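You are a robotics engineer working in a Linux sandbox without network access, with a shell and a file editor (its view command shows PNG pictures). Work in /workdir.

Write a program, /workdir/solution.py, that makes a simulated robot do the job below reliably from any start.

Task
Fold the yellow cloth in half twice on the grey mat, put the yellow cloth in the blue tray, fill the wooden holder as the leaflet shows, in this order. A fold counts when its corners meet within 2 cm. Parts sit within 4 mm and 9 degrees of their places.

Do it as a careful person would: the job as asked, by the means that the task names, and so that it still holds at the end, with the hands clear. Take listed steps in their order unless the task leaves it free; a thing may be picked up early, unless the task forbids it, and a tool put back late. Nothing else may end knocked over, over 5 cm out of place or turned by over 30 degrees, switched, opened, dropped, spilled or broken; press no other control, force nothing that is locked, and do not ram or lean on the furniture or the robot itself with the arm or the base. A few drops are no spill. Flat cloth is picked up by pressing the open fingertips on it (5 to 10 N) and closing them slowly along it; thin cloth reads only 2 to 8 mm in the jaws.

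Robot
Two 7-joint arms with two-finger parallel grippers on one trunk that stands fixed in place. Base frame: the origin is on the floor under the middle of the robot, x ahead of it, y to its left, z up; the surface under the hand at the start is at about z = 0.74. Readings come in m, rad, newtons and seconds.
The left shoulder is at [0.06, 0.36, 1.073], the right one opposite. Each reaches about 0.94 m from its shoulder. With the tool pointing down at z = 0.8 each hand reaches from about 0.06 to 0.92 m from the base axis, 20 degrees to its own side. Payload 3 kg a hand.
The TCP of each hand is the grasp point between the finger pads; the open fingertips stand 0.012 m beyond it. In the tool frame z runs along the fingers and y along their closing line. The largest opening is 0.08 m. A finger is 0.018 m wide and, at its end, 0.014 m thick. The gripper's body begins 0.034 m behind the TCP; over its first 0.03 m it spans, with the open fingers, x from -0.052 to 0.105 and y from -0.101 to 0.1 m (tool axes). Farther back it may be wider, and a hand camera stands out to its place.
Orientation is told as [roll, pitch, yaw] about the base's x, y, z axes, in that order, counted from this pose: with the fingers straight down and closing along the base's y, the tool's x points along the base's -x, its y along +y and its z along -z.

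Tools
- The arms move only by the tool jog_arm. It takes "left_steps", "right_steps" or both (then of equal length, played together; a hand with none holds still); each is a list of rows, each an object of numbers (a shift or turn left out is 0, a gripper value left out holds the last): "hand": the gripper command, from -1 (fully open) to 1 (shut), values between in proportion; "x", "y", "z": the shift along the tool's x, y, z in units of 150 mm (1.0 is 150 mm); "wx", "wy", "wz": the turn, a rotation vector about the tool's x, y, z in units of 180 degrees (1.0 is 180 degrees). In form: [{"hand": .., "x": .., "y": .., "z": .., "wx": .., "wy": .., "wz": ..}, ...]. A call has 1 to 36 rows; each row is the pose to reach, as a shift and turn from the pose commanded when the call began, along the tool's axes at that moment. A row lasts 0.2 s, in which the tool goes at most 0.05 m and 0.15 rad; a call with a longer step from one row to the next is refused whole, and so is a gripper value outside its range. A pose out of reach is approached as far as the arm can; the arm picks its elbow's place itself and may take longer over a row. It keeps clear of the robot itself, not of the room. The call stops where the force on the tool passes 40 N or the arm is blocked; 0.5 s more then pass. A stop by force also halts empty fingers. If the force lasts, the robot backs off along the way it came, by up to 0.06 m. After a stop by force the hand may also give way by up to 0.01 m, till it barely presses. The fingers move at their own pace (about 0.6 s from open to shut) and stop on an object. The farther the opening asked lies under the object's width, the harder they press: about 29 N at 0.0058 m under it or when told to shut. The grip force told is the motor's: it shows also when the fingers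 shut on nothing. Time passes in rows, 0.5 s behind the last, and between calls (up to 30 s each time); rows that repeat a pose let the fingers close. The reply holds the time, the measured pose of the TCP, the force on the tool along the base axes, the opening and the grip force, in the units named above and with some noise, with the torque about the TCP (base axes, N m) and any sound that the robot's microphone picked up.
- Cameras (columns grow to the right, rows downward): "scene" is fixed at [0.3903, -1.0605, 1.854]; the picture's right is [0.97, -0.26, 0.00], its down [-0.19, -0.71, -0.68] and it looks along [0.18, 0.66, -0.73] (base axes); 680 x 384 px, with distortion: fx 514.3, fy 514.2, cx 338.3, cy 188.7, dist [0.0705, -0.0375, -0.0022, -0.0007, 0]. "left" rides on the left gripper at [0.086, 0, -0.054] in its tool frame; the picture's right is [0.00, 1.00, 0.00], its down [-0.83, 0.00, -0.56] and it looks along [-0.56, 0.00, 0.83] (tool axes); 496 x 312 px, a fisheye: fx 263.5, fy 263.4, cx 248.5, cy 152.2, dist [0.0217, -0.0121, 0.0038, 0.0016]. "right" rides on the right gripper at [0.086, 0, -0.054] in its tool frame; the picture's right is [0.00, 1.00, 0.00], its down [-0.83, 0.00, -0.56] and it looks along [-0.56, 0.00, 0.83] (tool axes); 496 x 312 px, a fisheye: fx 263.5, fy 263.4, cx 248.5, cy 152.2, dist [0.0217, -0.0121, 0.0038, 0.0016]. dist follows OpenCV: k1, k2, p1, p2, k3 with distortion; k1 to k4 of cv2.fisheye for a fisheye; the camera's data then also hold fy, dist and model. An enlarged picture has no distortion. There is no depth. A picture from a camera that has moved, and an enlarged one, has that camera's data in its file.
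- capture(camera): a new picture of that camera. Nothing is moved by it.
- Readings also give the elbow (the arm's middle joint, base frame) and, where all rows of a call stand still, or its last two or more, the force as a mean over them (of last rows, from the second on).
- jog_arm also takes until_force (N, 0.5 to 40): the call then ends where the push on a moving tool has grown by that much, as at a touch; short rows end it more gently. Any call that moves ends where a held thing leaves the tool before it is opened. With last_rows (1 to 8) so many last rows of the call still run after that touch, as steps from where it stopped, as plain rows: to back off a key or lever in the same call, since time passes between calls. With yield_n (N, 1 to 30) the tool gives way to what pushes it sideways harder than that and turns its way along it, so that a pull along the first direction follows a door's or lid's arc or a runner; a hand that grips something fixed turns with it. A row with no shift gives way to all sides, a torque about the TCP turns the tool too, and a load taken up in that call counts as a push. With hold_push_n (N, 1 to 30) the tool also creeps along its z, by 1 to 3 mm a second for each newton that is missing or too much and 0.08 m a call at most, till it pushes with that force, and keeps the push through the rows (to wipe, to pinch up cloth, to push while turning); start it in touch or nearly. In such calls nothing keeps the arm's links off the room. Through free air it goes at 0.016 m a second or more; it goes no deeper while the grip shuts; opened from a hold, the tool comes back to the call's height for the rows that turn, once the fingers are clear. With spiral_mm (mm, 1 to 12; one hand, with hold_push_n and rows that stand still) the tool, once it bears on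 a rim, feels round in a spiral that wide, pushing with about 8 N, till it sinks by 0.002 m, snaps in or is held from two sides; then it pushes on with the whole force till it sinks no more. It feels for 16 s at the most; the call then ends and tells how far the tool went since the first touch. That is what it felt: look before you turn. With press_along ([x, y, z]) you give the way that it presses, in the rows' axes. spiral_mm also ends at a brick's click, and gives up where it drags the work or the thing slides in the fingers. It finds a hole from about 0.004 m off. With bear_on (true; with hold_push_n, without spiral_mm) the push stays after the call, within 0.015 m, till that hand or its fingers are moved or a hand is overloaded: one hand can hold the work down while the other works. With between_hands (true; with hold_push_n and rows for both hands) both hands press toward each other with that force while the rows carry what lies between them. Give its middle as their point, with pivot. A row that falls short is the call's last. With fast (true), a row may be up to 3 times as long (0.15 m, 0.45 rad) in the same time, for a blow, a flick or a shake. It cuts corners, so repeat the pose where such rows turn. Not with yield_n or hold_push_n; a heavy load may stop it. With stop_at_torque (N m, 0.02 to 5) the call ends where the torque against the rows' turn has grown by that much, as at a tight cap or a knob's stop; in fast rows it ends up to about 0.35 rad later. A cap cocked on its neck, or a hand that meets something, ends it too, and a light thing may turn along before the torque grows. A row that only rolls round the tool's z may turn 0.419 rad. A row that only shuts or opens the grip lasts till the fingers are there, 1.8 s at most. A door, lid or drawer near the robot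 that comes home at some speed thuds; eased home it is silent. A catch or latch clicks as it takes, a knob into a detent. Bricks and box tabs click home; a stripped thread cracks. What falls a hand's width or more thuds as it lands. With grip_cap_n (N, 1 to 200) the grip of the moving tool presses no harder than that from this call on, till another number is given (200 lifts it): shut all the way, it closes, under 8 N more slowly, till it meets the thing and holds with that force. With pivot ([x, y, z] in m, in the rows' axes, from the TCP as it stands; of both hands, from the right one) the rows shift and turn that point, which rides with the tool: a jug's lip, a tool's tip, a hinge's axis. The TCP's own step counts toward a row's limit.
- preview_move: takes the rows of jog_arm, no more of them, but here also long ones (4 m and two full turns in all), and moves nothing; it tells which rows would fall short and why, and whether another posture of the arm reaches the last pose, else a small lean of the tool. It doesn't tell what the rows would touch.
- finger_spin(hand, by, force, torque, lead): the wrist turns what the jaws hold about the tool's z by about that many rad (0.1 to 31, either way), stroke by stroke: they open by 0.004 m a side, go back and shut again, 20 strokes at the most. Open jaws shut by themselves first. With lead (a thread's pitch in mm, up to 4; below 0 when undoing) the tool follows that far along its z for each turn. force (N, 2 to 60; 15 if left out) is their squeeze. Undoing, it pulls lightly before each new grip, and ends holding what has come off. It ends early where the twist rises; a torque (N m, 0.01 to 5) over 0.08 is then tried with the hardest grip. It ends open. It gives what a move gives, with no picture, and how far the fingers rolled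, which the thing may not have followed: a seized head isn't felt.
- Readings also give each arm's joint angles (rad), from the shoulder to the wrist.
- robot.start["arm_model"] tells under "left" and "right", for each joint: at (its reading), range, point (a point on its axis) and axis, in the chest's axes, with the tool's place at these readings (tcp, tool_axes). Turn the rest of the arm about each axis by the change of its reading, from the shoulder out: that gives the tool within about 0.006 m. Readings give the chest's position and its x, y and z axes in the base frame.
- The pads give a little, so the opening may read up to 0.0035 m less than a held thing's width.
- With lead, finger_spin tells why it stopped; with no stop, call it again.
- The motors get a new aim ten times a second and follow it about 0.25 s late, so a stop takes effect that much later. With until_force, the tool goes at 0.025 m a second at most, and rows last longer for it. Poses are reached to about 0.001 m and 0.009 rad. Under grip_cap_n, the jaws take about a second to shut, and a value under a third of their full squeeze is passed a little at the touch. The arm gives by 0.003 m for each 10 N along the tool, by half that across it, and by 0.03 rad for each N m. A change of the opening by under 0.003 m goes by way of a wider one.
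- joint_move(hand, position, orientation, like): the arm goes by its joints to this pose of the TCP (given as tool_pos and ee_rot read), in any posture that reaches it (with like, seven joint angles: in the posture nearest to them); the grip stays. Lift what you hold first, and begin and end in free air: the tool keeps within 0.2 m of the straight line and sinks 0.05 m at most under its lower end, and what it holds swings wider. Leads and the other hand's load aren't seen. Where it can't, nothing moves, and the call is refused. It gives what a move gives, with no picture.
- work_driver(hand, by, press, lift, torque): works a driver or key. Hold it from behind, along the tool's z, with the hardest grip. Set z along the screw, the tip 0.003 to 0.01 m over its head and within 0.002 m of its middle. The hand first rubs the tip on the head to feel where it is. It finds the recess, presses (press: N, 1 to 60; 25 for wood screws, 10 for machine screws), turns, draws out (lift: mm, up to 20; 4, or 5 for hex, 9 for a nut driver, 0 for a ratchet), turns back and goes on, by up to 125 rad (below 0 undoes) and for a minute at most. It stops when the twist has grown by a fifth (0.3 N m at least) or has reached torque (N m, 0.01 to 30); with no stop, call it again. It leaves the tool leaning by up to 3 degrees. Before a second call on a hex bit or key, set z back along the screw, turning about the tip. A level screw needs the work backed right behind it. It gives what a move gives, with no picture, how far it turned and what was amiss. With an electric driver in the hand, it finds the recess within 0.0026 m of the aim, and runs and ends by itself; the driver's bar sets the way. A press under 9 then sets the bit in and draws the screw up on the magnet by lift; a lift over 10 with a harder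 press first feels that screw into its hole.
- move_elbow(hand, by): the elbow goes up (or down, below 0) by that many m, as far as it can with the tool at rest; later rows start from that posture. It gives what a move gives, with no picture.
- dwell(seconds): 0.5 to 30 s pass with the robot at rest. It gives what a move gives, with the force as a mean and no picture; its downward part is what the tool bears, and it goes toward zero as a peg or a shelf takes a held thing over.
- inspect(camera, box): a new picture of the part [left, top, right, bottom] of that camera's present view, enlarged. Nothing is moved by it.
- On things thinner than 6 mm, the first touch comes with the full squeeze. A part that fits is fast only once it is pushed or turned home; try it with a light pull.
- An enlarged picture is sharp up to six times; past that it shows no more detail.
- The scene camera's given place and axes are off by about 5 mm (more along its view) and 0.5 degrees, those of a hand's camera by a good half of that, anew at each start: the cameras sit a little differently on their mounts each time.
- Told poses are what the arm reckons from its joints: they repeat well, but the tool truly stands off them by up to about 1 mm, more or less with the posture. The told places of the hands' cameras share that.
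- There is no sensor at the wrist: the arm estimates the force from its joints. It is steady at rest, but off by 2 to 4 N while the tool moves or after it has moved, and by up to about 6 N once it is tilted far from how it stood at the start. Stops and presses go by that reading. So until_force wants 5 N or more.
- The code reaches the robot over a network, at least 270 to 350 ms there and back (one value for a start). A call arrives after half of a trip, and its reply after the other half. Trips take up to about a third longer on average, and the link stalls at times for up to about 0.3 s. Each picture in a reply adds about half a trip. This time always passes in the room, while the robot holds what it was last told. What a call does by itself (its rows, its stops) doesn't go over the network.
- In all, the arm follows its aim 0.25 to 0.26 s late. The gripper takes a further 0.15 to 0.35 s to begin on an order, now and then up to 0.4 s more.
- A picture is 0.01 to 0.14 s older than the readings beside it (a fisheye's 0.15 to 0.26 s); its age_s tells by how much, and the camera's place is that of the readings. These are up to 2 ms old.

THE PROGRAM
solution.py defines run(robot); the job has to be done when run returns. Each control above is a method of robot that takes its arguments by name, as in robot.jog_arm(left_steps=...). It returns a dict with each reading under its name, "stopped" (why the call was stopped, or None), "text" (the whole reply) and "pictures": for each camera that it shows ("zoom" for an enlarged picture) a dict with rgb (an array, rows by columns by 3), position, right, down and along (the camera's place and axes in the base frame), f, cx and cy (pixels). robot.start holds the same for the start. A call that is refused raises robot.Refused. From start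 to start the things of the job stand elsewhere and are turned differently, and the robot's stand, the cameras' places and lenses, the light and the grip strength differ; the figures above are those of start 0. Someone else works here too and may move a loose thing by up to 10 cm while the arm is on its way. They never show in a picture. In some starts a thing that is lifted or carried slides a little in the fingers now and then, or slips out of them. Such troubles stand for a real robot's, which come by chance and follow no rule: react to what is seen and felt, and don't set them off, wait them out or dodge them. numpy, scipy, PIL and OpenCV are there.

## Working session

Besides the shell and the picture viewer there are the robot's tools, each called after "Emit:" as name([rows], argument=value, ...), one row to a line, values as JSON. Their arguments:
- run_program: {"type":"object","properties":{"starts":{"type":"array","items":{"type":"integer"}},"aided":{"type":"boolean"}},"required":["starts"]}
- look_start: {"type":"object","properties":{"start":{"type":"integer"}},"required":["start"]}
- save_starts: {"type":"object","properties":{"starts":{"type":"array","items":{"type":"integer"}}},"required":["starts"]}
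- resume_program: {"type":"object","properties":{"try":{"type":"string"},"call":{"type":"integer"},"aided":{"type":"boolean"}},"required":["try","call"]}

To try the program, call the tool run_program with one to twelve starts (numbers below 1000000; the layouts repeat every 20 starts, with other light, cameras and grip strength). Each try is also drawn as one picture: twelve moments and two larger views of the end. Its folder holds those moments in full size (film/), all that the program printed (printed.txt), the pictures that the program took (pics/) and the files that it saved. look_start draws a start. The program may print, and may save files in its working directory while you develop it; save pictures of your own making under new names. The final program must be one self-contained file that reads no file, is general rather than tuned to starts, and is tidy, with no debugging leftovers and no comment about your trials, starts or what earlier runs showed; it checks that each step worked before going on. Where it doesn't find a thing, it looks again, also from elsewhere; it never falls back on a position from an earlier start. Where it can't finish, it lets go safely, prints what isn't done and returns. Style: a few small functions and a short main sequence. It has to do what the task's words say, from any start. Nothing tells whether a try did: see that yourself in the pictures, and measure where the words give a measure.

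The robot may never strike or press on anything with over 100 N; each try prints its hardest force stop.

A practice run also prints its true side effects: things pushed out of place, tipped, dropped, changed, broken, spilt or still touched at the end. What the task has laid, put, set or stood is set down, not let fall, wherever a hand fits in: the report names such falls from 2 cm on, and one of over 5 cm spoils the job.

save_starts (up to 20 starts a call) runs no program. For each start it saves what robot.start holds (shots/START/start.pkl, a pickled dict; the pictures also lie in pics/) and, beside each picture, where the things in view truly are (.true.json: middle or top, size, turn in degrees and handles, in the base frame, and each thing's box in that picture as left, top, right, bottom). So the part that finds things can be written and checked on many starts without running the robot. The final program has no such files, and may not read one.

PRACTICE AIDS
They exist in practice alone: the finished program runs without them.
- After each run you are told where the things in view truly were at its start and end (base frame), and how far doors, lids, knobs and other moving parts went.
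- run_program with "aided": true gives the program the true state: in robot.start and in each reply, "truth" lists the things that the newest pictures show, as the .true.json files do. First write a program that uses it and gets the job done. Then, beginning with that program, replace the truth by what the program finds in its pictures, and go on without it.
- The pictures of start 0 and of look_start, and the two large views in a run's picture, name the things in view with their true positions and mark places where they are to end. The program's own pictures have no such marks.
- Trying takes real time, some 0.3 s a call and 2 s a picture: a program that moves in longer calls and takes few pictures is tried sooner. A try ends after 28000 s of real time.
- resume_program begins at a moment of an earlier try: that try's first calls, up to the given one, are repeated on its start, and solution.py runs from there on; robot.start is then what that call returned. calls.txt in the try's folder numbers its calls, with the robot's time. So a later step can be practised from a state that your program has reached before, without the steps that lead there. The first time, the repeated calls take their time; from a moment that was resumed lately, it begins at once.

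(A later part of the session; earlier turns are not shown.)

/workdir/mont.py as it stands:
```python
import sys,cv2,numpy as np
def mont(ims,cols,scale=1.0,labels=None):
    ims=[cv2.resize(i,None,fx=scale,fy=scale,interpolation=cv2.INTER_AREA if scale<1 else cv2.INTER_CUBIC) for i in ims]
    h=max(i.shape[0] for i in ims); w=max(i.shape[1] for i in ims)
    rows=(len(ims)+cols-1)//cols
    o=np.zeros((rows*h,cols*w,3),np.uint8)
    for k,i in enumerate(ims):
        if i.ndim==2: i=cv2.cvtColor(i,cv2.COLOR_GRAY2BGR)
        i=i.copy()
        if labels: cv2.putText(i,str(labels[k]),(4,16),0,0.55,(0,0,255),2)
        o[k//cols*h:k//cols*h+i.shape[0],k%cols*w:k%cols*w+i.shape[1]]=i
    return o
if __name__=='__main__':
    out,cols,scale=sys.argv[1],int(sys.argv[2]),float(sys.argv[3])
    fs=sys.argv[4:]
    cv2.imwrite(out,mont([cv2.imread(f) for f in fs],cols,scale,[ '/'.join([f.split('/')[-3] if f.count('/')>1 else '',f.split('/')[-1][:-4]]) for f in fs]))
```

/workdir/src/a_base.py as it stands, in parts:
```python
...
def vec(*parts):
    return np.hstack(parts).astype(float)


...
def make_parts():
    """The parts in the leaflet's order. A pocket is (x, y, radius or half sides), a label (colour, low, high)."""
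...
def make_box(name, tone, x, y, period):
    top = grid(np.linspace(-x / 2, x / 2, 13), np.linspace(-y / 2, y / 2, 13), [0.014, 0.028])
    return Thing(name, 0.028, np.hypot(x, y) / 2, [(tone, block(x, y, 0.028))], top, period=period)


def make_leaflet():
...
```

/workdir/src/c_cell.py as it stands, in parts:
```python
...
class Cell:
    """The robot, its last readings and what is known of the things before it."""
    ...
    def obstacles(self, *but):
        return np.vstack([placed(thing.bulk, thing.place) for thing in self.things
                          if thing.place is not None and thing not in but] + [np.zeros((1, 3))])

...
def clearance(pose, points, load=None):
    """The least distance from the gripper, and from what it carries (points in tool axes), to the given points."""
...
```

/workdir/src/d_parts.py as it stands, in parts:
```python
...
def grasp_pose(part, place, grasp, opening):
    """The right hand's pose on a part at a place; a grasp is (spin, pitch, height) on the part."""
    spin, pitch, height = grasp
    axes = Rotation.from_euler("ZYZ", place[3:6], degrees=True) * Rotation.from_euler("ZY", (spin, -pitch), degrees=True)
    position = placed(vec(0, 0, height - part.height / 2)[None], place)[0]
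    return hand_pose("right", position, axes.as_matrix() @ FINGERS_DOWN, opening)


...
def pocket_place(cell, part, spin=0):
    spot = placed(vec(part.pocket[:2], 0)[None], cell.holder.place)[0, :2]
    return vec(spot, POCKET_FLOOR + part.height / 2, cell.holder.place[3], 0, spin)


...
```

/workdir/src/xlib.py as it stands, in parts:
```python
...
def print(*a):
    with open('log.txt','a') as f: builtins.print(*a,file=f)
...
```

```bash
cd /workdir && awk '/^def long_axis/,/^def hold_out/' src/e_cloth.py
```

```text
def long_axis(outline):
    """The middle of a rectangular outline, and the bearing of its longer sides."""
    corners = cv2.boxPoints(cv2.minAreaRect(np.float32(outline)))
    return corners.mean(0), wrap(bearing(max(np.diff(corners, axis=0), key=norm)), 45, 180)


def is_neat(outline, length, slack):
    """Whether an outline is a rectangle of this length, and half as wide as the cloth."""
    sides = np.sort(cv2.minAreaRect(np.float32(outline))[1])
    return (abs(sides - (CLOTH / 2 + 0.005, length + 0.011)).max() < slack
            and cv2.contourArea(np.float32(outline)) > (0.94 - 5 * slack) * sides.prod())


def lies_open(cell):
    """Whether a whole edge of the cloth lies straight on the near side."""
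    (near_left, near_right, _, _), ahead, _ = square_up(cell.cloth)
    hem = np.linspace(near_left, near_right, 20)
    return (abs(norm(near_left - near_right) - CLOTH) < 0.022 and cKDTree(cell.cloth).query(hem)[0].max() < 0.012
            and np.ptp(cell.cloth @ ahead) > 0.19)


def standby(cell, hand, y):
    """A pose for a hand to wait in while the other works at y."""
    return vec(max(cell.front + 0.08, 0.55), SIDE[hand] * max(SIDE[hand] * y + 0.3, 0.2), 1.02, -90 * SIDE[hand], 0, 0, 0.08)


def look_at_cloth(cell):
    """Takes the cloth's outline from above, following it if it isn't where it was."""
    for _ in range(3):
        near, y = cell.cloth[:, 0].min(), (cell.cloth[:, 1].min() + cell.cloth[:, 1].max()) / 2
        goals = {"left": vec(min(near + 0.07, 0.68), y, 1.02, 0, -15, 0, 0.08), "right": standby(cell, "right", y)}
        cell.move({hand: cell.route(hand, stretched(hand, goal), 0.95) for hand, goal in goals.items()})
        cell.unwind(*HANDS)
        view = cell.look("left")
        notice_changes(cell, view)
        try:
            cell.cloth = cloth_outline(cell, [view])
        except Trouble:
            cell.cloth = cloth_outline(cell, survey_views(cell))
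        log(cell, "LOOK", np.round(cv2.minAreaRect(np.float32(cell.cloth))[1], 3), round(cv2.contourArea(np.float32(cell.cloth)), 4), cloth_truth(cell))  #dbg
        if cell.cloth[:, 0].min() > near - 0.035 and abs(cell.cloth[:, 1].mean() - y) < 0.06:
            return


def clear_lane(cell):
    """Picks a strip of the mat between tray and holder to work on, and stands aside the parts that crowd it."""
    lanes = np.arange(-0.15, 0.141, 0.005)
    boxes = cell.obstacles(cell.leaflet, *cell.parts)
    room = abs(boxes[(boxes[:, 0] < cell.front + 0.28) & (boxes[:, 2] > MAT), 1] - lanes[:, None]).min(1, initial=0.17)
    cell.lane = lanes[np.argmax(room + 0.1 * lanes)]
    limit = min(cell.lane - 0.25, cell.cloth[:, 1].min() - 0.1)
    part = max(cell.parts, key=lambda part: placed(part.bulk, part.place)[:, 1].max())
    if placed(part.bulk, part.place)[:, 1].max() < limit:
        return True
    park(cell, "left")
    locate(cell, part, False)
    return make_room(cell, part, limit - 0.01)


def shut_hands(cell):
    return [hand for hand in HANDS if cell.opening[hand] < 0.005]


def check_grip(cell, least=0.0008):
    if any(cell.width(hand) < least for hand in shut_hands(cell)):
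        raise Trouble("the cloth is not in the fingers")


def jaw_yaw(hand, inward):
    """The yaw at which the jaws close along a way."""
    return wrap(bearing(inward) - 90, -75 * SIDE[hand], 180)


def first_yellow(view, edge, inward):
    """Where the cloth begins, going inward, near where it is thought to."""
    spots = edge + grid(*[np.arange(-0.04, 0.04, 0.001)] * 2) @ way(bearing(inward) + vec(0, 90))
    yellow = [view.at("yellow", np.c_[spots + inward * a, np.full(len(spots), MAT + 0.002)]) for a in (0, 0.003, 0.006)]
    spots = spots[np.min(yellow, 0) > 0.45]
    if len(spots) < 50 or (spots[0] - edge) @ inward < -0.038:
        raise Trouble("the cloth is not where it was")
    return spots[:8].mean(0)


def pinch(cell, spots, inward):
    """Presses the open fingertips on either side of each spot and shuts the outer one on the inner."""
    yaws = {hand: jaw_yaw(hand, inward) for hand in spots}
    poses = {hand: stretched(hand, vec(spot - 0.002 * inward, TOUCH, yaws[hand], 1.7 * inward + 7 * way(yaws[hand]), 0.044))
             for hand, spot in spots.items()}
    cell.must_move({hand: [moved(pose, up=0.05)] * 3 + [moved(pose, up=0.02)] for hand, pose in poses.items()}, 0.025)
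    cell.move({hand: [moved(pose, up=-0.01)] for hand, pose in poses.items()}, 0.003, until_force=6)
    poses = {hand: moved(pose, z=cell.pose(hand)[2]) for hand, pose in poses.items()}
    cell.move({hand: [pose] * 3 + [moved(pose, 0.022 * inward, opening=0)] * 3 for hand, pose in poses.items()},
              0.0025, hold_push_n=7)
    if cell.now["stopped"]:
        raise Trouble("the pinch was stopped")
    cell.move({hand: [moved(cell.pose(hand), up=0.04)] for hand in spots}, 0.01)
    log(cell, "PINCH", [cell.width(hand) for hand in spots], cloth_truth(cell))  #dbg
    check_grip(cell)


def release(cell):
    """Opens the jaws and lifts them off the cloth."""
    poses = {hand: moved(cell.pose(hand), up=0.003, opening=0.04) for hand in shut_hands(cell)}
    cell.move({hand: [pose] * 3 + [moved(pose, up=0.035)] for hand, pose in poses.items()}, 0.006)


def abreast(cell, span, x, z):
    """Paths that bring the shut hands, a span apart across the lane, to a distance from the table's edge and a height."""
    return {hand: [stretched(hand, vec(cell.front + x, cell.lane + SIDE[hand] * span / 2, z, -90 * SIDE[hand], 0, -5 * SIDE[hand], 0))]
            for hand in shut_hands(cell)}


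def hold_out(cell, span, x, z, step=0.025, **options):
```

Emit:
resume_program(try="037_start2191", call=76, aided=true)

```text
start 2191: the program ran to its end; ended at 337 s after 70 calls; force stops 0; side effects: none; picture: runs/040_start2191/film.png
truly, at the start (base frame, m): yellow cloth middle [0.706, 0.113, 0.756], its own corners [[0.694, 0.14, 0.742], [0.77, 0.111, 0.741], [0.669, -0.006, 0.741], [0.577, 0.174, 0.742]], 33% lying open; grey mat top [0.83, 0.045, 0.74], turned -90.0 degrees; cloth tray top [0.708, 0.39, 0.744], turned -66.0 degrees; finger cot jar middle [0.576, -0.437, 0.769], turned -43.0 degrees; cleaner bottle middle [0.676, -0.076, 0.79], turned -157.0 degrees; oil bottle middle [0.582, -0.301, 0.787], turned -56.0 degrees; dusting brush middle [0.665, -0.337, 0.787], turned -80.0 degrees; deburring stone middle [0.578, -0.233, 0.777], turned -74.0 degrees; blue tray middle [0.708, 0.39, 0.754], turned -66.0 degrees; wooden holder middle [0.755, -0.285, 0.754], turned -90.0 degrees
truly, at the end (base frame, m): yellow cloth middle [0.717, 0.386, 0.748], its own corners [[0.673, 0.303, 0.745], [0.68, 0.302, 0.759], [0.672, 0.294, 0.751], [0.67, 0.296, 0.75]], 26% lying open; grey mat top [0.83, 0.045, 0.74], turned -90.0 degrees; cloth tray top [0.708, 0.39, 0.744], turned -66.0 degrees; finger cot jar middle [0.576, -0.437, 0.769], turned -43.0 degrees; cleaner bottle middle [0.679, -0.466, 0.79], turned -158.0 degrees; oil bottle middle [0.582, -0.301, 0.787], turned -56.0 degrees; dusting brush middle [0.665, -0.337, 0.787], turned -80.0 degrees; deburring stone middle [0.578, -0.233, 0.777], turned -74.0 degrees; blue tray middle [0.708, 0.39, 0.754], turned -66.0 degrees; wooden holder middle [0.755, -0.285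, 0.754], turned -90.0 degrees
```

```bash
cd /workdir && W=170 ./lg.sh 040 2191; cat lg.sh pl.sh; cat runs/040_start2191/printed.txt
```

```text
== 2191
[175 v-1] VAR {'front': 0.48, 'lane': 0.08, 'folds': 1, 'flip': 0, 'steps': 4}
[181 v0] LOOK [0.152 0.309] 0.044 | 487,223,9 507,-57,9 501,-67,1 481,228,1 top 12 open 0.51 d 11 14 296
[184 v1] LOOK [0.151 0.309] 0.0442 | 487,223,9 507,-57,9 501,-67,1 481,228,1 top 12 open 0.51 d 11 14 296
[184 v1] STEP turn_strip
[200 v1] pressed [(0.0024)]
[202 v2] slid 0.0165 | 787,161,9 506,138,9 497,145,1 791,169,1 top 14 open 0.51 d 12 14 295
[207 v3] LOOK [0.307 0.15 ] 0.0436 | 787,161,9 506,138,9 497,145,1 791,169,1 top 14 open 0.51 d 12 14 295
[207 v3] STEP fold
[221 v5] pressed [(0.0034), (0.0028)]
[223 v7] slid -0.0135 | 762,149,9 476,145,9 468,152,1 767,157,1 top 13 open 0.53 d 12 13 299
[227 v7] joints [[-1.709, 0.131], [-0.806, 0.147]] | 762,149,9 476,145,9 468,152,1 767,157,1 top 12 open 0.53 d 12 13 299
[235 v8] SCOOP [0.0029, 0.0029] | 761,150,9 486,140,31 484,147,34 766,158,1 top 34 open 0.5 d 8 12 284
[248 v10] drawn 0.0149 | 477,156,1 670,140,173 669,148,176 475,157,12 top 176 open 0.36 d 9 11 260
[250 v12] drawn -5.5511e-17 | 495,155,1 671,140,191 670,148,194 493,156,12 top 194 open 0.32 d 9 11 261
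[258 v13] laid [0.497 0.143 0.493 0.023] | 497,156,1 513,143,26 512,150,29 495,159,8 top 29 open 0.27 d 8 8 32
[261 v14] opened | 497,156,1 503,152,17 495,156,13 495,159,7 top 17 open 0.27 d 7 7 18
[272 v14] UNWIND left [-1.655, -0.59, 1.92, 1.789, 0.614, 1.454, 0.075]
[276 v14] UNWOUND [0.244, 0.267, 0.244, 1.824, 0.058, 1.292, 0.459]
[276 v15] LOOK [0.155 0.153] 0.0226 | 497,156,1 501,152,14 494,157,6 495,159,5 top 16 open 0.27 d 2 5 14
[276 v15] STEP stow
[286 v15] pressed [(0.0047)]
[288 v16] slid -0.024 | 459,98,-3 465,87,13 455,95,5 455,99,6 top 18 open 0.26 d 4 9 20
[293 v16] joints [[-1.936, -0.021]] | 459,98,-3 464,87,13 455,95,5 455,99,5 top 18 open 0.26 d 4 9 20
[300 v17] SCOOP [0.0044] | 481,98,35 480,86,44 476,94,48 474,97,44 top 48 open 0.25 d 5 10 15
[319 v19] laid [0.677 0.304] | 681,326,36 691,323,45 684,322,51 680,320,47 top 51 open 0.25 d 6 9 16
[322 v20] opened | 676,309,22 684,310,33 677,305,36 675,307,33 top 36 open 0.26 d 4 9 15
[332 v21] LOOK [0.156 0.156] 0.0226 | 673,303,5 680,302,19 672,294,11 670,296,10 top 20 open 0.26 d 3 9 16
[336 v22] LOOK [0.151 0.152] 0.0216 | 673,303,5 680,302,19 672,294,11 670,296,10 top 20 open 0.26 d 3 9 16
#!/bin/bash
# lg.sh run starts... : cloth part of the log
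r=$1; shift
for s in "$@"; do echo "== $s"; grep -v "seen\|label\|plan \|gripped\|in hand\|set down\|edges\|over rim\|lowered\|SEATED" runs/${r}_start$s/log.txt | sed 's/np.int64//g;s/np.float64//g' | sed -E 's/([0-9]\.[0-9]{4})[0-9]+/\1/g' | cut -c1-${W:-170}; done
#!/bin/bash
# pl.sh run start from to : parts log, compact
awk -v a=$3 -v b=${4:-99999} '{t=substr($1,2)+0} t>=a && t<=b' runs/$1_start$2/log.txt | sed -E "s/np.float64//g; s/ +/ /g; s/([0-9]\.[0-9]{3})[0-9]+/\1/g; s/([0-9]{2})\.[0-9]+/\1/g; s/, 'foot_top_z.*//; s/\b0\./\./g; s/ \. / 0 /g; s/ \. / 0 /g; s/deburring //; s/dusting //; s/ bottle//; s/finger cot //; s/'//g" | cut -c1-${W:-150}
```

View /workdir/runs/040_start2191/film.png

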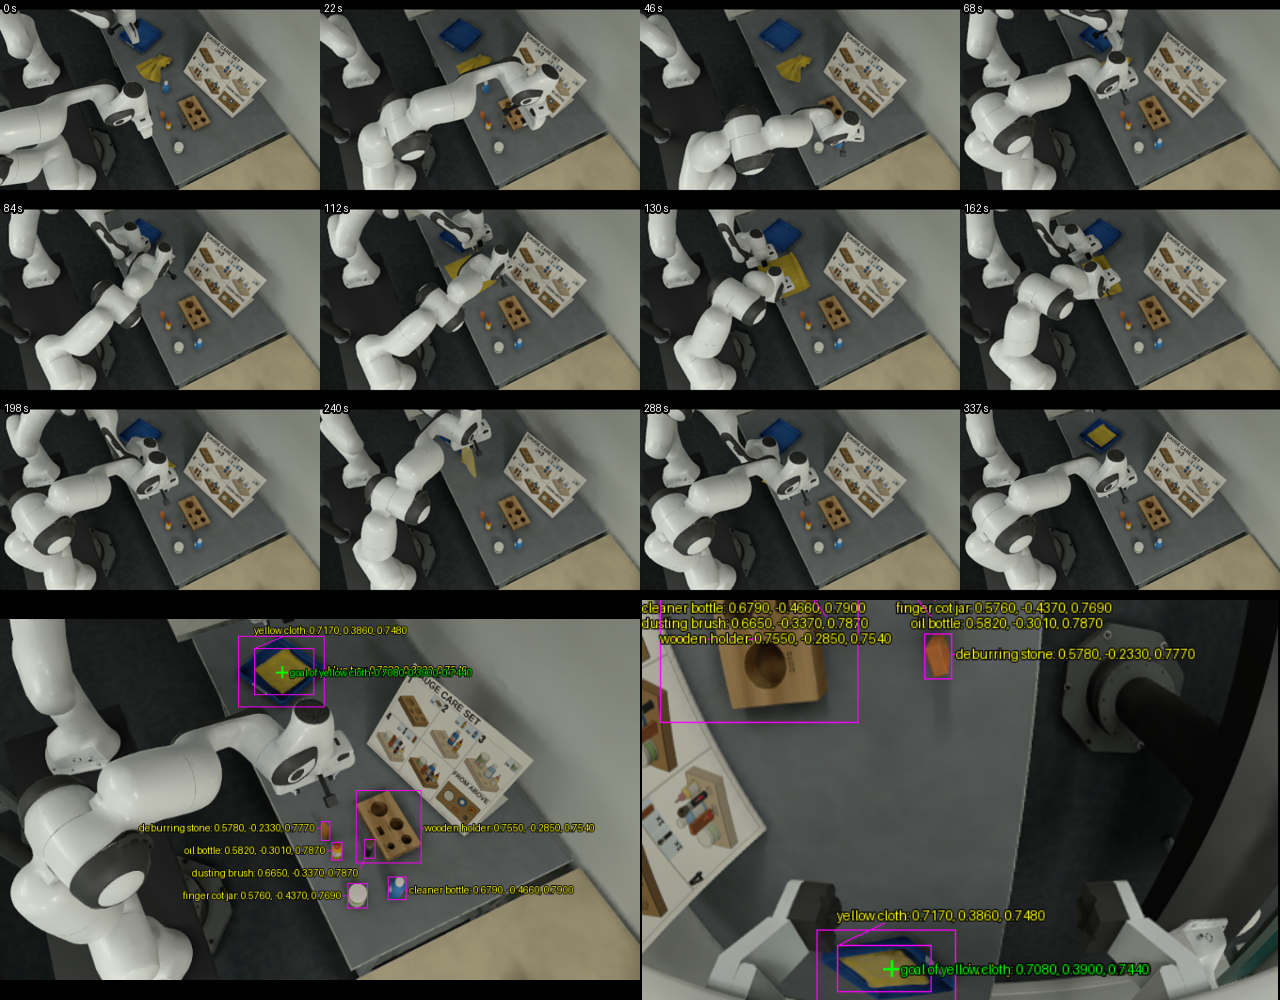

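```bash
cd /workdir; cat t21.py ed.py lv.py; grep -n "stone" runs/037_start2191/log.txt | tail -12 | cut -c1-260
```

```text
from lv import *
import lv,types,re
names={.048:2,.0477:2,.0475:2}
for d in sorted(glob.glob('runs/0[123]?_*')):
    try: lines=open(d+'/log.txt').readlines()
    except: continue
    for k,l in enumerate(lines):
        if 'plan ' in l: name=re.search(r'plan (\D+) ',l)[1]
        if 'in hand' in l and 'nan' not in l:
            a=re.findall(r'\[([^\]]*)\]',l); diff=np.array(a[-1].split(),float); i=int(a[0].split('v')[1])
            v=load(d[5:],[i])[i]; part=[p for p in make_parts() if p.name==name][0]
            if name not in v.T: continue
            place=vec(v.T[name]['centre']-diff,bearing(v.tool[:,1])-90,0,0)
            hold=frame(place,hand_pose('right',v.tcp,v.tool,0)); R=[]
            lv.log=lambda c,*a:R.append(a)
            r=slid_hold(types.SimpleNamespace(width=lambda h:0),v,part,hold)
            if r or norm(diff)>.0035 or R[0][3]<.33 and 'jar' not in name: print(d[5:],name,r is not None,R[0][1]*(1e3,1e3,1),R[0][2:4],'true',diff*1e3,v.T[name]['tilt'])
def sub(f,a,b):
    f='/workdir/src/'+{'a':'a_base','b':'b_view','c':'c_cell','d':'d_parts','e':'e_cloth','f':'f_main'}.get(f,f)+'.py'
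    s=open(f).read(); assert s.count(a)==1,(f,a,s.count(a)); open(f,'w').write(s.replace(a,b))
def fun(f,name,new):
    """replace a top-level function"""
    import re
    f='/workdir/src/'+{'a':'a_base','b':'b_view','c':'c_cell','d':'d_parts','e':'e_cloth','f':'f_main'}.get(f,f)+'.py'
    s=open(f).read(); m=re.search(r'^def '+name+r'\(.*?(?=\n\n\n|\n*\Z)',s,re.S|re.M); assert m,name
    open(f,'w').write(s[:m.start()]+new.strip('\n')+s[m.end():] if new.strip() else s[:m.start()]+s[m.end()+3:])
import pickle,glob,cv2,numpy as np,time,sys
from mont import mont
exec(''.join(open(f).read() for f in sorted(glob.glob('/workdir/src/[a-f]_*.py'))))
np.set_printoptions(precision=4,suppress=True,linewidth=200)
def log(cell,*a): pass
def seen(*a): pass
def truth(*a): return {}
def raw(run):
    f=open(glob.glob(f'/workdir/runs/{run}/views.pkl')[0],'rb'); L=[]
    while True:
        try: L.append(pickle.load(f))
        except EOFError: return L
def load(run,idx=None):
    L=raw(run); last={tuple(r[2][0]):r[2] for r in L}; out={}
    for i in (range(len(L)) if idx is None else idx):
        r=L[i]; v=View(r[0],r[1],last[tuple(r[2][0])]); v.T={t['name']:t for t in r[4] or []}; v.t=r[3]; out[i]=v
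    return out
def bgr(v): return cv2.cvtColor(v.lens['rgb'],cv2.COLOR_RGB2BGR)
def draw(im,v,thing,place,col=(255,0,255)):
    for _,p in thing.solids: cv2.polylines(im,[cv2.convexHull((v.pixels(placed(p,place))*16).round().astype(np.int32))],True,col,1,cv2.LINE_AA,4)
    return im
def shade(v):
    im=bgr(v); e=cv2.Canny((v.tones['clear']*255).astype(np.uint8),50,100); im[e>0]=(0,255,0); return im
if __name__=='__main__':
    ims=[];lab=[]
    for a in sys.argv[2:]:
        run,idx=a.split(':'); run=run.replace('/','_start')
        for i,v in load(run,[int(k) for k in idx.split(',')]).items(): ims.append(bgr(v)); lab.append(f'{a.split(":")[0]} v{i}')
    c=int(sys.argv[1]); cv2.imwrite('v/a.png',mont(ims,c,min(1,3.2/c),lab))
114:[503 v65] seen deburring stone [ 0.5905 -0.2354  0.7775 -0.0985  0.    ] 0.83 err [1.5 0.6]
115:[503 v65] plan deburring stone 2.73 [0.    0.    0.063] [ 0.59   -0.236   0.7775  0.      0.      0.    ] [ 0.5905 -0.2354  0.803  -0.0985  0.      0.      0.043 ] [ 0.59  -0.236  0.803  0.     0.     0.     0.   ]
116:[506 v66] seen deburring stone [ 0.5903 -0.2354  0.7775 -0.2188  0.    ] 0.83 err [1.3 0.6]
120:[526 v68] seen deburring stone [ 0.5905 -0.2357  0.7775  0.4058  0.    ] 0.83 err [0.5 0.3]
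121:[526 v68] plan deburring stone 2.73 [0.    0.    0.063] [ 0.59   -0.236   0.7775  0.      0.      0.    ] [ 0.5905 -0.2357  0.803   0.4058  0.      0.      0.043 ] [ 0.59  -0.236  0.803  0.     0.     0.     0.   ]
122:[529 v69] seen deburring stone [ 0.5903 -0.2357  0.7775  0.4739  0.    ] 0.83 err [0.3 0.3]
126:[549 v71] seen deburring stone [ 0.5902 -0.236   0.7775 -0.1572  0.    ] 0.83 err [1.2 0. ]
127:[549 v71] plan deburring stone 2.73 [0.    0.    0.063] [ 0.59   -0.236   0.7775  0.      0.      0.    ] [ 0.5902 -0.236   0.803  -0.1572  0.      0.      0.043 ] [ 0.59  -0.236  0.803  0.     0.     0.     0.   ]
128:[551 v72] seen deburring stone [ 0.5898 -0.2352  0.7775  0.0761  0.    ] 0.83 err [0.8 0.8]
132:[572 v74] seen deburring stone [ 0.5902 -0.2363  0.7775  0.4399  0.    ] 0.83 err [ 0.2 -0.3]
133:[572 v74] plan deburring stone 2.73 [0.    0.    0.063] [ 0.59   -0.236   0.7775  0.      0.      0.    ] [ 0.5902 -0.2363  0.803   0.4399  0.      0.      0.043 ] [ 0.59  -0.236  0.803  0.     0.     0.     0.   ]
134:[575 v75] seen deburring stone [ 0.5903 -0.2362  0.7775 -0.4992  0.    ] 0.83 err [ 0.3 -0.2]
```

```bash
cd /workdir && for s in 2180 2181 2182 2183 2184 2185 2186 2187 2188 2189 2190 2191; do grep -h "plan " runs/037_start$s/log.txt | sed -E 's/ +/ /g' | cut -c1-75 | sed "s/^/$s /" | awk '{print $1,$5,$6,$7,$8,$9,$10,$11,$12,$13}' | tr '\n' ';' | sed "s/$s //g; s/ bottle//g; s/finger cot //g; s/deburring //g; s/dusting //g" | cut -c1-330; echo; done; grep -h "STOP" runs/037*/log.txt | cut -c1-150
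```

```text
cleaner 2.67 [60. 0. 0.091] [ 0.57 -0.238;stone 4.67 [ 0. -24. 0.063] [ 0.54;

jar 2.67 [30. 0. 0.05] [ 0.768;oil 2.67 [60. 0. 0.073] [ 0.628 -0.184;oil 2.67 [60. 0. 0.073] [ 0.7801 -0.3517;cleaner 2.91 [135. 0. 0.091] [ 0.7776 -0.2955;jar 3.94 [300. 12. 0.05] [ 0.7536;stone 4.69 [ 0. 12. 0.067] [ 0.7241;brush 3.66 [45. 12. 0.064] [ 0.7293 -0.3513;

cleaner 2.67 [60. 0. 0.091] [ 0.712 -0.306;oil 3.27 [30. 12. 0.073] [ 0.8786 -0.3004;cleaner 3.99 [135. -24. 0.091] [ 0.8778 -0.245;jar 4.81 [135. -24. 0.054] [ 0.8548;stone 5.09 [ 0. -12. 0.067] [ 0.8233;brush 3.66 [45. 12. 0.064] [ 0.8273 -0.2996;brush 3.66 [45. 12. 0.064] [ 0.8273 -0.2996;brush 3.66 [45. 12. 0.064] [ 0.8273 -

cleaner 2.67 [60. 0. 0.091] [ 0.634 -0.434;oil 2.99 [135. 0. 0.073] [ 0.724 -0.454;oil 2.8 [345. 0. 0.073] [ 0.8288 -0.3515;cleaner 2.67 [45. 0. 0.091] [ 0.8268 -0.2975;jar 5.18 [120. -24. 0.054] [ 0.8051;stone 5.17 [ 0. -12. 0.067] [ 0.7746;brush 3.66 [45. 12. 0.064] [ 0.7789 -0.3503;

stone 5.45 [0. 0. 0.067] [ 0.7 -0.254;

cleaner 2.67 [60. 0. 0.091] [ 0.698 -0.47;oil 2.88 [15. 0. 0.073] [ 0.628 -0.32;stone 3.28 [ 0. -12. 0.063] [ 0.798;oil 2.94 [105. 0. 0.073] [ 0.7803 -0.3536;cleaner 2.87 [120. 0. 0.091] [ 0.7768 -0.2978;jar 5.79 [135. -24. 0.054] [ 0.755;stone 5.85 [ 0. 12. 0.067] [ 0.7243;brush 3.66 [45. 12. 0.064] [ 0.73 -0.3538;

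cleaner 2.67 [60. 0. 0.091] [ 0.568 -0.346;jar 3.87 [ 60. -24. 0.05] [;cleaner 2.67 [45. 0. 0.091] [ 0.598 -0.446;brush 2.67 [60. 0. 0.064] [ 0.508 -0.256;oil 2.96 [315. 0. 0.073] [ 0.7284 -0.3518;cleaner 2.77 [330. 0. 0.091] [ 0.7258 -0.2982;jar 4.65 [300. 12. 0.054] [ 0.7044;stone 5.17 [ 0. -12. 0.067] [ 0.6733;brush 3.66 [45.


cleaner 2.67 [45. 0. 0.091] [ 0.664 -0.434;oil 2.67 [45. 0. 0.073] [ 0.8289 -0.4011;cleaner 2.67 [45. 0. 0.091] [ 0.8278 -0.3465;jar 3.94 [300. 12. 0.05] [ 0.8062;stone 4.44 [ 0. 12. 0.067] [ 0.7746;stone 4.44 [ 0. 12. 0.067] [ 0.7746;stone 4.44 [ 0. 12. 0.067] [ 0.7746;stone 4.44 [ 0. 12. 0.067] [ 0.7746;stone 4.44 [ 0. 12. 0.0

jar 3.02 [120. 0. 0.05] [ 0.724;oil 2.76 [0. 0. 0.073] [ 0.584 -0.284;oil 2.68 [15. 0. 0.073] [ 0.8279 -0.4006;cleaner 2.85 [120. 0. 0.091] [ 0.8266 -0.3469;jar 4.29 [105. -24. 0.05] [ 0.8064;stone 5.27 [ 0. -12. 0.067] [ 0.7745;brush 3.66 [45. 12. 0.064] [ 0.7801 -0.4007;brush 3.66 [45. 12. 0.064] [ 0.7801 -0.4007;brush 3.66 [4

stone 3.93 [ 0. -24. 0.063] [ 0.53;oil 2.73 [345. 0. 0.073] [ 0.6795 -0.353;oil 2.73 [345. 0. 0.073] [ 0.6795 -0.353;cleaner 2.67 [45. 0. 0.091] [ 0.6777 -0.2988;jar 3.32 [105. 12. 0.05] [ 0.4893;jar 5.29 [285. 12. 0.05] [ 0.6566;stone 5.19 [ 0. -12. 0.067] [ 0.6249;brush 3.66 [45. 12. 0.064] [ 0.6287 -0.3521;brush 7.21 (180, -7

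cleaner 2.67 [60. 0. 0.091] [ 0.68 -0.466;oil 2.7 [75. 0. 0.073] [ 0.7801 -0.3515;cleaner 2.67 [75. 0. 0.091] [ 0.7776 -0.2971;jar 3.94 [300. 12. 0.05] [ 0.7561;jar 5.12 [ 75. -24. 0.054] [;stone 2.7 [0. 0. 0.063] [ 0.59 -0.236;stone 2.73 [0. 0. 0.063] [ 0.59 -0.236;stone 2.72 [0. 0. 0.063] [ 0.59 -0.236;stone 2.73 [0. 0. 0.063]

[460 v57] STOP stopped in row 9 (right hand): the held thing left the tool; the commanded pose is now the measured one
[830 v99] STOP stopped in row 12 (left hand): the held thing left the tool; the commanded pose is now the measured one
[488 v60] STOP stopped in row 3 (right hand): it sank and bears again, or is held from two sides; the commanded pose is now the measured one
[69 v10] STOP stopped in row 4 (right hand): the force on the tool passed its limit at 40 N (the readings are from after the stop); the commanded pose
[42 v7] STOP stopped in row 7 (right hand): the held thing left the tool; the commanded pose is now the measured one
[316 v41] STOP stopped in row 14 (left hand): the held thing left the tool; the commanded pose is now the measured one
[451 v55] STOP stopped in row 12 (right hand): the held thing left the tool; the commanded pose is now the measured one
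[641 v75] STOP stopped in row 3 (right hand): it sank and bears again, or is held from two sides; the commanded pose is now the measured one
[173 v25] STOP stopped in row 1 (left hand): the force on the tool passed its limit at 40 N (the readings are from after the stop); the commanded pose
[193 v26] STOP stopped in row 6 (left hand): the force on the tool passed its limit at 40 N (the readings are from after the stop); the commanded pose
[278 v37] STOP stopped in row 9 (right hand): the arm was blocked; the commanded pose is now the measured one
[622 v69] STOP stopped in row 10 (left hand): the held thing left the tool; the commanded pose is now the measured one
[813 v86] STOP stopped in row 5 (left hand): the force on the tool passed its limit at 40 N (the readings are from after the stop); the commanded pose
[1057 v122] STOP stopped in row 2 (right hand): the force on the tool passed its limit at 40 N (the readings are from after the stop); the commanded p
[1268 v147] STOP stopped in row 1 (right hand): the held thing left the tool; the commanded pose is now the measured one
```

```bash
cd /workdir && cat > t22.py <<'E'
from lv import *
import types
def mock(front,hy,upto):
    c=Cell.__new__(Cell); c.parts=make_parts(); c.holder=make_box("wooden holder","wood",.11,.19,360); c.tray=make_box("t","blue",.213,.213,90); c.leaflet=make_leaflet()
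    c.things=c.parts+[c.holder,c.tray,c.leaflet]; c.front=front; c.right_end=-.55; c.cloth=np.zeros((0,2))
    c.holder.place=vec(front+.275,hy,.754,0,0,0)
    for p in c.parts[:upto]: p.place=pocket_place(c,p); p.seated=True
    return c
if __name__=='__main__':
  c=mock(.48,-.285,3); st=c.parts[3]; pts=c.obstacles(st)
  for h in (.063,.067,.069,.071):
    print(h,[(p,round(clearance(grasp_pose(st,pocket_place(c,st),(0,p,h),st.grip_width+.012),pts)*1e3,1)) for p in (-30,-24,-18,-12,-6,0,6,12,18,24,30)])
  for h in (.063,.067,.069,.071):
    print(180,h,[(p,round(clearance(grasp_pose(st,pocket_place(c,st),(180,p,h),st.grip_width+.012),pts)*1e3,1)) for p in (-30,-24,-18,-12,-6,0,6,12,18,24,30)])
  print(grasp_pose(st,pocket_place(c,st),(0,12,.067),0))
E
python3 t22.py; W=130 ./pl.sh 037 2191 375 460; W=130 ./pl.sh 037 2190 1250 1400
```

```text
0.063 [(-30, np.float64(0.0)), (-24, np.float64(0.0)), (-18, np.float64(0.0)), (-12, np.float64(0.0)), (-6, np.float64(0.0)), (0, np.float64(0.0)), (6, np.float64(1.7)), (12, np.float64(6.7)), (18, np.float64(10.5)), (24, np.float64(9.9)), (30, np.float64(9.5))]
0.067 [(-30, np.float64(0.0)), (-24, np.float64(0.0)), (-18, np.float64(0.0)), (-12, np.float64(0.0)), (-6, np.float64(0.0)), (0, np.float64(1.0)), (6, np.float64(5.6)), (12, np.float64(10.6)), (18, np.float64(10.1)), (24, np.float64(9.9)), (30, np.float64(10.1))]
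0.069 [(-30, np.float64(0.0)), (-24, np.float64(0.0)), (-18, np.float64(0.0)), (-12, np.float64(0.0)), (-6, np.float64(0.0)), (0, np.float64(3.0)), (6, np.float64(7.6)), (12, np.float64(10.6)), (18, np.float64(10.4)), (24, np.float64(10.5)), (30, np.float64(11.0))]
0.071 [(-30, np.float64(0.0)), (-24, np.float64(0.0)), (-18, np.float64(0.0)), (-12, np.float64(0.0)), (-6, np.float64(0.0)), (0, np.float64(5.0)), (6, np.float64(9.6)), (12, np.float64(11.1)), (18, np.float64(11.1)), (24, np.float64(11.5)), (30, np.float64(12.1))]
180 0.063 [(-30, np.float64(9.5)), (-24, np.float64(9.9)), (-18, np.float64(10.5)), (-12, np.float64(6.7)), (-6, np.float64(1.7)), (0, np.float64(0.0)), (6, np.float64(0.0)), (12, np.float64(0.0)), (18, np.float64(0.0)), (24, np.float64(0.0)), (30, np.float64(0.0))]
180 0.067 [(-30, np.float64(10.1)), (-24, np.float64(9.9)), (-18, np.float64(10.1)), (-12, np.float64(10.6)), (-6, np.float64(5.6)), (0, np.float64(1.0)), (6, np.float64(0.0)), (12, np.float64(0.0)), (18, np.float64(0.0)), (24, np.float64(0.0)), (30, np.float64(0.0))]
180 0.069 [(-30, np.float64(11.0)), (-24, np.float64(10.5)), (-18, np.float64(10.4)), (-12, np.float64(10.6)), (-6, np.float64(7.6)), (0, np.float64(3.0)), (6, np.float64(0.0)), (12, np.float64(0.0)), (18, np.float64(0.0)), (24, np.float64(0.0)), (30, np.float64(0.0))]
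180 0.071 [(-30, np.float64(12.1)), (-24, np.float64(11.5)), (-18, np.float64(11.1)), (-12, np.float64(11.1)), (-6, np.float64(9.6)), (0, np.float64(5.0)), (6, np.float64(0.0)), (12, np.float64(0.0)), (18, np.float64(0.0)), (24, np.float64(0.0)), (30, np.float64(0.0))]
[ 0.7245 -0.297   0.813   0.     12.      0.      0.    ]
[379 v47] SEATED cleaner .366 {centre: [.778, -.297, .796], yaw: -92, tilt: 0
[382 v48] seen jar [ .576 -.436 .769 0 0 ] .6 err [.3 .6]
[382 v48] label 47 1.0 -47 true 47
[385 v49] seen jar [ .576 -.437 .769 0 0 ] .58 err [ .4 -.5]
[385 v49] label 46 2.0 -80 true 47
[385 v49] plan jar 3.94 [300. 12. .05] [ .756 -.232 .775 -.226 0 0 ] [ .576 -.437 .79 -14. 11 -2.903 .068 ] [ .756 -.232 .796 -60 
[388 v50] seen brush [ .736 -.304 .751 157 90. ] .3 err [71. 32]
[388 v50] seen jar [ .631 -.444 .769 0 0 ] .54 err [30 -3.7]
[391 v51] seen jar [ .630 -.445 .769 0 0 ] .6 err [-.2 -.1]
[391 v51] label 39 2.0 -41 true 40
[395 v52] seen jar [ .630 -.445 .769 0 0 ] .59 err [-.3 -.1]
[395 v52] label 39 1.0 -80 true 40
[395 v52] plan jar 5.12 [ 75. -24. .054] [ .756 -.232 .775 -.226 0 0 ] [ .630 -.445 .794 114. 9.761 -21 .068 ] [ .756 -.232 .8 74 
[402 v53] seen jar [ .631 -.445 .769 0 0 ] .71 err [-. -.2]
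[412 v53] gripped .048 [ .000 -.000 -.000 -.030 -.159 -.203 -.068 ] {centre: [.631, -.445, .769], yaw: -49, tilt: 1
[416 v54] in hand [-.001 .002 -3.744] .08 .27 width .048 true [-.000 .000 -. ] 1
[416 v54] seen wooden holder [ .755 -.284 .754 -.061 0 ] .82 err [.6 .4]
[421 v54] over rim [-.000 .000 .000 -.218 .030 .051 0 ] [-.000 -.000 .027 ]
[424 v54] lowered [ .000 -. .000 -.218 .030 .051 0 ] [2.4, -2.2, -1.5] {centre: [.756, -.233, .775], yaw: -90, tilt: 1
[431 v55] SEATED jar .525 {centre: [.755, -.233, .775], yaw: -90, tilt: 0
[434 v56] seen stone [ .578 -.232 .777 16 0 ] .83 err [.5 .1]
[434 v56] plan stone 2.7 [. 0 .063] [ .59 -.236 .777 0 0 0 ] [ .578 -.232 .803 16 0 0 .043 ] [ .59 -.236 .803 0 0 0 0 ]
[437 v57] seen stone [ .578 -.232 .777 16 0 ] .83 err [.1 .4]
[446 v57] gripped .024 [-.000 -.000 .000 -.228 -.141 .079 -.043 ] {centre: [.577, -.233, .778], yaw: -74, tilt: 1
[448 v58] in hand [-.000 -.000 -.482] .72 .7 width .024 true [-.000 -.000 -.000] 1
[452 v58] set down [ .000 .000 0 -.058 .228 -.115 0 ] {centre: [.589, -.236, .778], yaw: -90, tilt: 0
[458 v59] seen stone [ .589 -.235 .777 .298 0 ] .83 err [.6 .5]
[458 v59] plan stone 2.73 [. 0 .063] [ .59 -.236 .777 0 0 0 ] [ .589 -.235 .803 .298 0 0 .043 ] [ .59 -.236 .803 0 0 0 0 ]
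[460 v60] seen stone [ .589 -.235 .777 -.315 0 ] .83 err [.6 .5]
[1251 v145] seen brush [ .539 -.343 .787 0 0 ] .48 err [ 1.1 -2.2]
[1260 v145] gripped .016 [ 0 .000 .000 .091 -.071 -.044 -.038 ] {centre: [.538, -.342, .787], yaw: -114, tilt: 1
[1263 v146] in hand [ .000 -.001 6.521] .02 .37 width .016 true [-.001 .001 .000] 0
[1266 v147] in hand [ 0 .02 -4.538] .0 .04 width .018 true [-.008 -.007 -.019] 15
[1268 v147] STOP stopped in row 1 (right hand): the held thing left the tool; the commanded pose is now the measured one
[1270 v147] set down [-.000 -.000 -.007 -.095 .005 .251 0 ] {centre: [.588, -.494, .75], yaw: -50, tilt: 88
[1275 v147] TROUBLE the brush did not go into its pocket
[1281 v148] seen brush [ .587 -.495 .751 223 90. ] .62 err [-.6 -1.3]
[1283 v149] seen brush [ .588 -.495 .751 223 90. ] .57 err [ .4 -1.2]
[1283 v149] plan brush 7.21 (180, -70, .058) [ .589 -.486 .787 0 0 120. ] [ .580 -.503 .756 43 14 13 .038 ] [ .589 -.486 .798 -60.
[1287 v150] seen brush [ .588 -.494 .751 224 90. ] .19 err [ .6 -.6]
[1291 v151] seen brush [ .588 -.495 .751 223 90. ] .56 err [ .4 -1. ]
[1291 v151] plan brush 7.21 (180, -70, .058) [ .589 -.486 .787 0 0 120. ] [ .580 -.502 .756 43 14 13 .038 ] [ .589 -.486 .798 -60.
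[1294 v152] seen brush [ .589 -.498 .751 219 90. ] .26 err [ 1.2 -4.3]
[1298 v153] seen brush [ .586 -.496 .751 224 90. ] .55 err [-1.3 -2.8]
[1298 v153] plan brush 7.21 (180, -70, .058) [ .589 -.486 .787 0 0 120. ] [ .578 -.504 .756 44 14 13 .038 ] [ .589 -.486 .798 -60.
[1302 v154] seen brush [ .591 -.498 .751 217 90. ] .21 err [ 3.3 -4.4]
[1306 v155] seen brush [ .588 -.494 .751 223 90. ] .56 err [ .6 -.7]
[1306 v155] plan brush 7.21 (180, -70, .058) [ .589 -.486 .787 0 0 120. ] [ .580 -.502 .756 43 14 13 .038 ] [ .589 -.486 .798 -60.
[1309 v156] seen brush [ .591 -.498 .751 217 90. ] .2 err [ 3.1 -4.8]
[1313 v157] seen brush [ .588 -.495 .751 223 90. ] .58 err [ .5 -1.2]
[1313 v157] plan brush 7.21 (180, -70, .058) [ .589 -.486 .787 0 0 120. ] [ .580 -.503 .756 43 14 13 .038 ] [ .589 -.486 .798 -60.
[1317 v158] seen brush [ .589 -.498 .751 217 90. ] .25 err [ 1.8 -4.8]
[1321 v159] seen brush [ .588 -.494 .751 223 90. ] .55 err [ .2 -.9]
[1321 v159] plan brush 7.21 (180, -70, .058) [ .589 -.486 .787 0 0 120. ] [ .58 -.502 .756 43 14 13 .038 ] [ .589 -.486 .798 -60. 
[1324 v160] seen brush [ .589 -.494 .751 224 90. ] .19 err [1. .]
```

```bash
cd /workdir && python3 lv.py 3 037/2190:146,147,149,150 037/2188:60,61
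```

```text
(no output)
```

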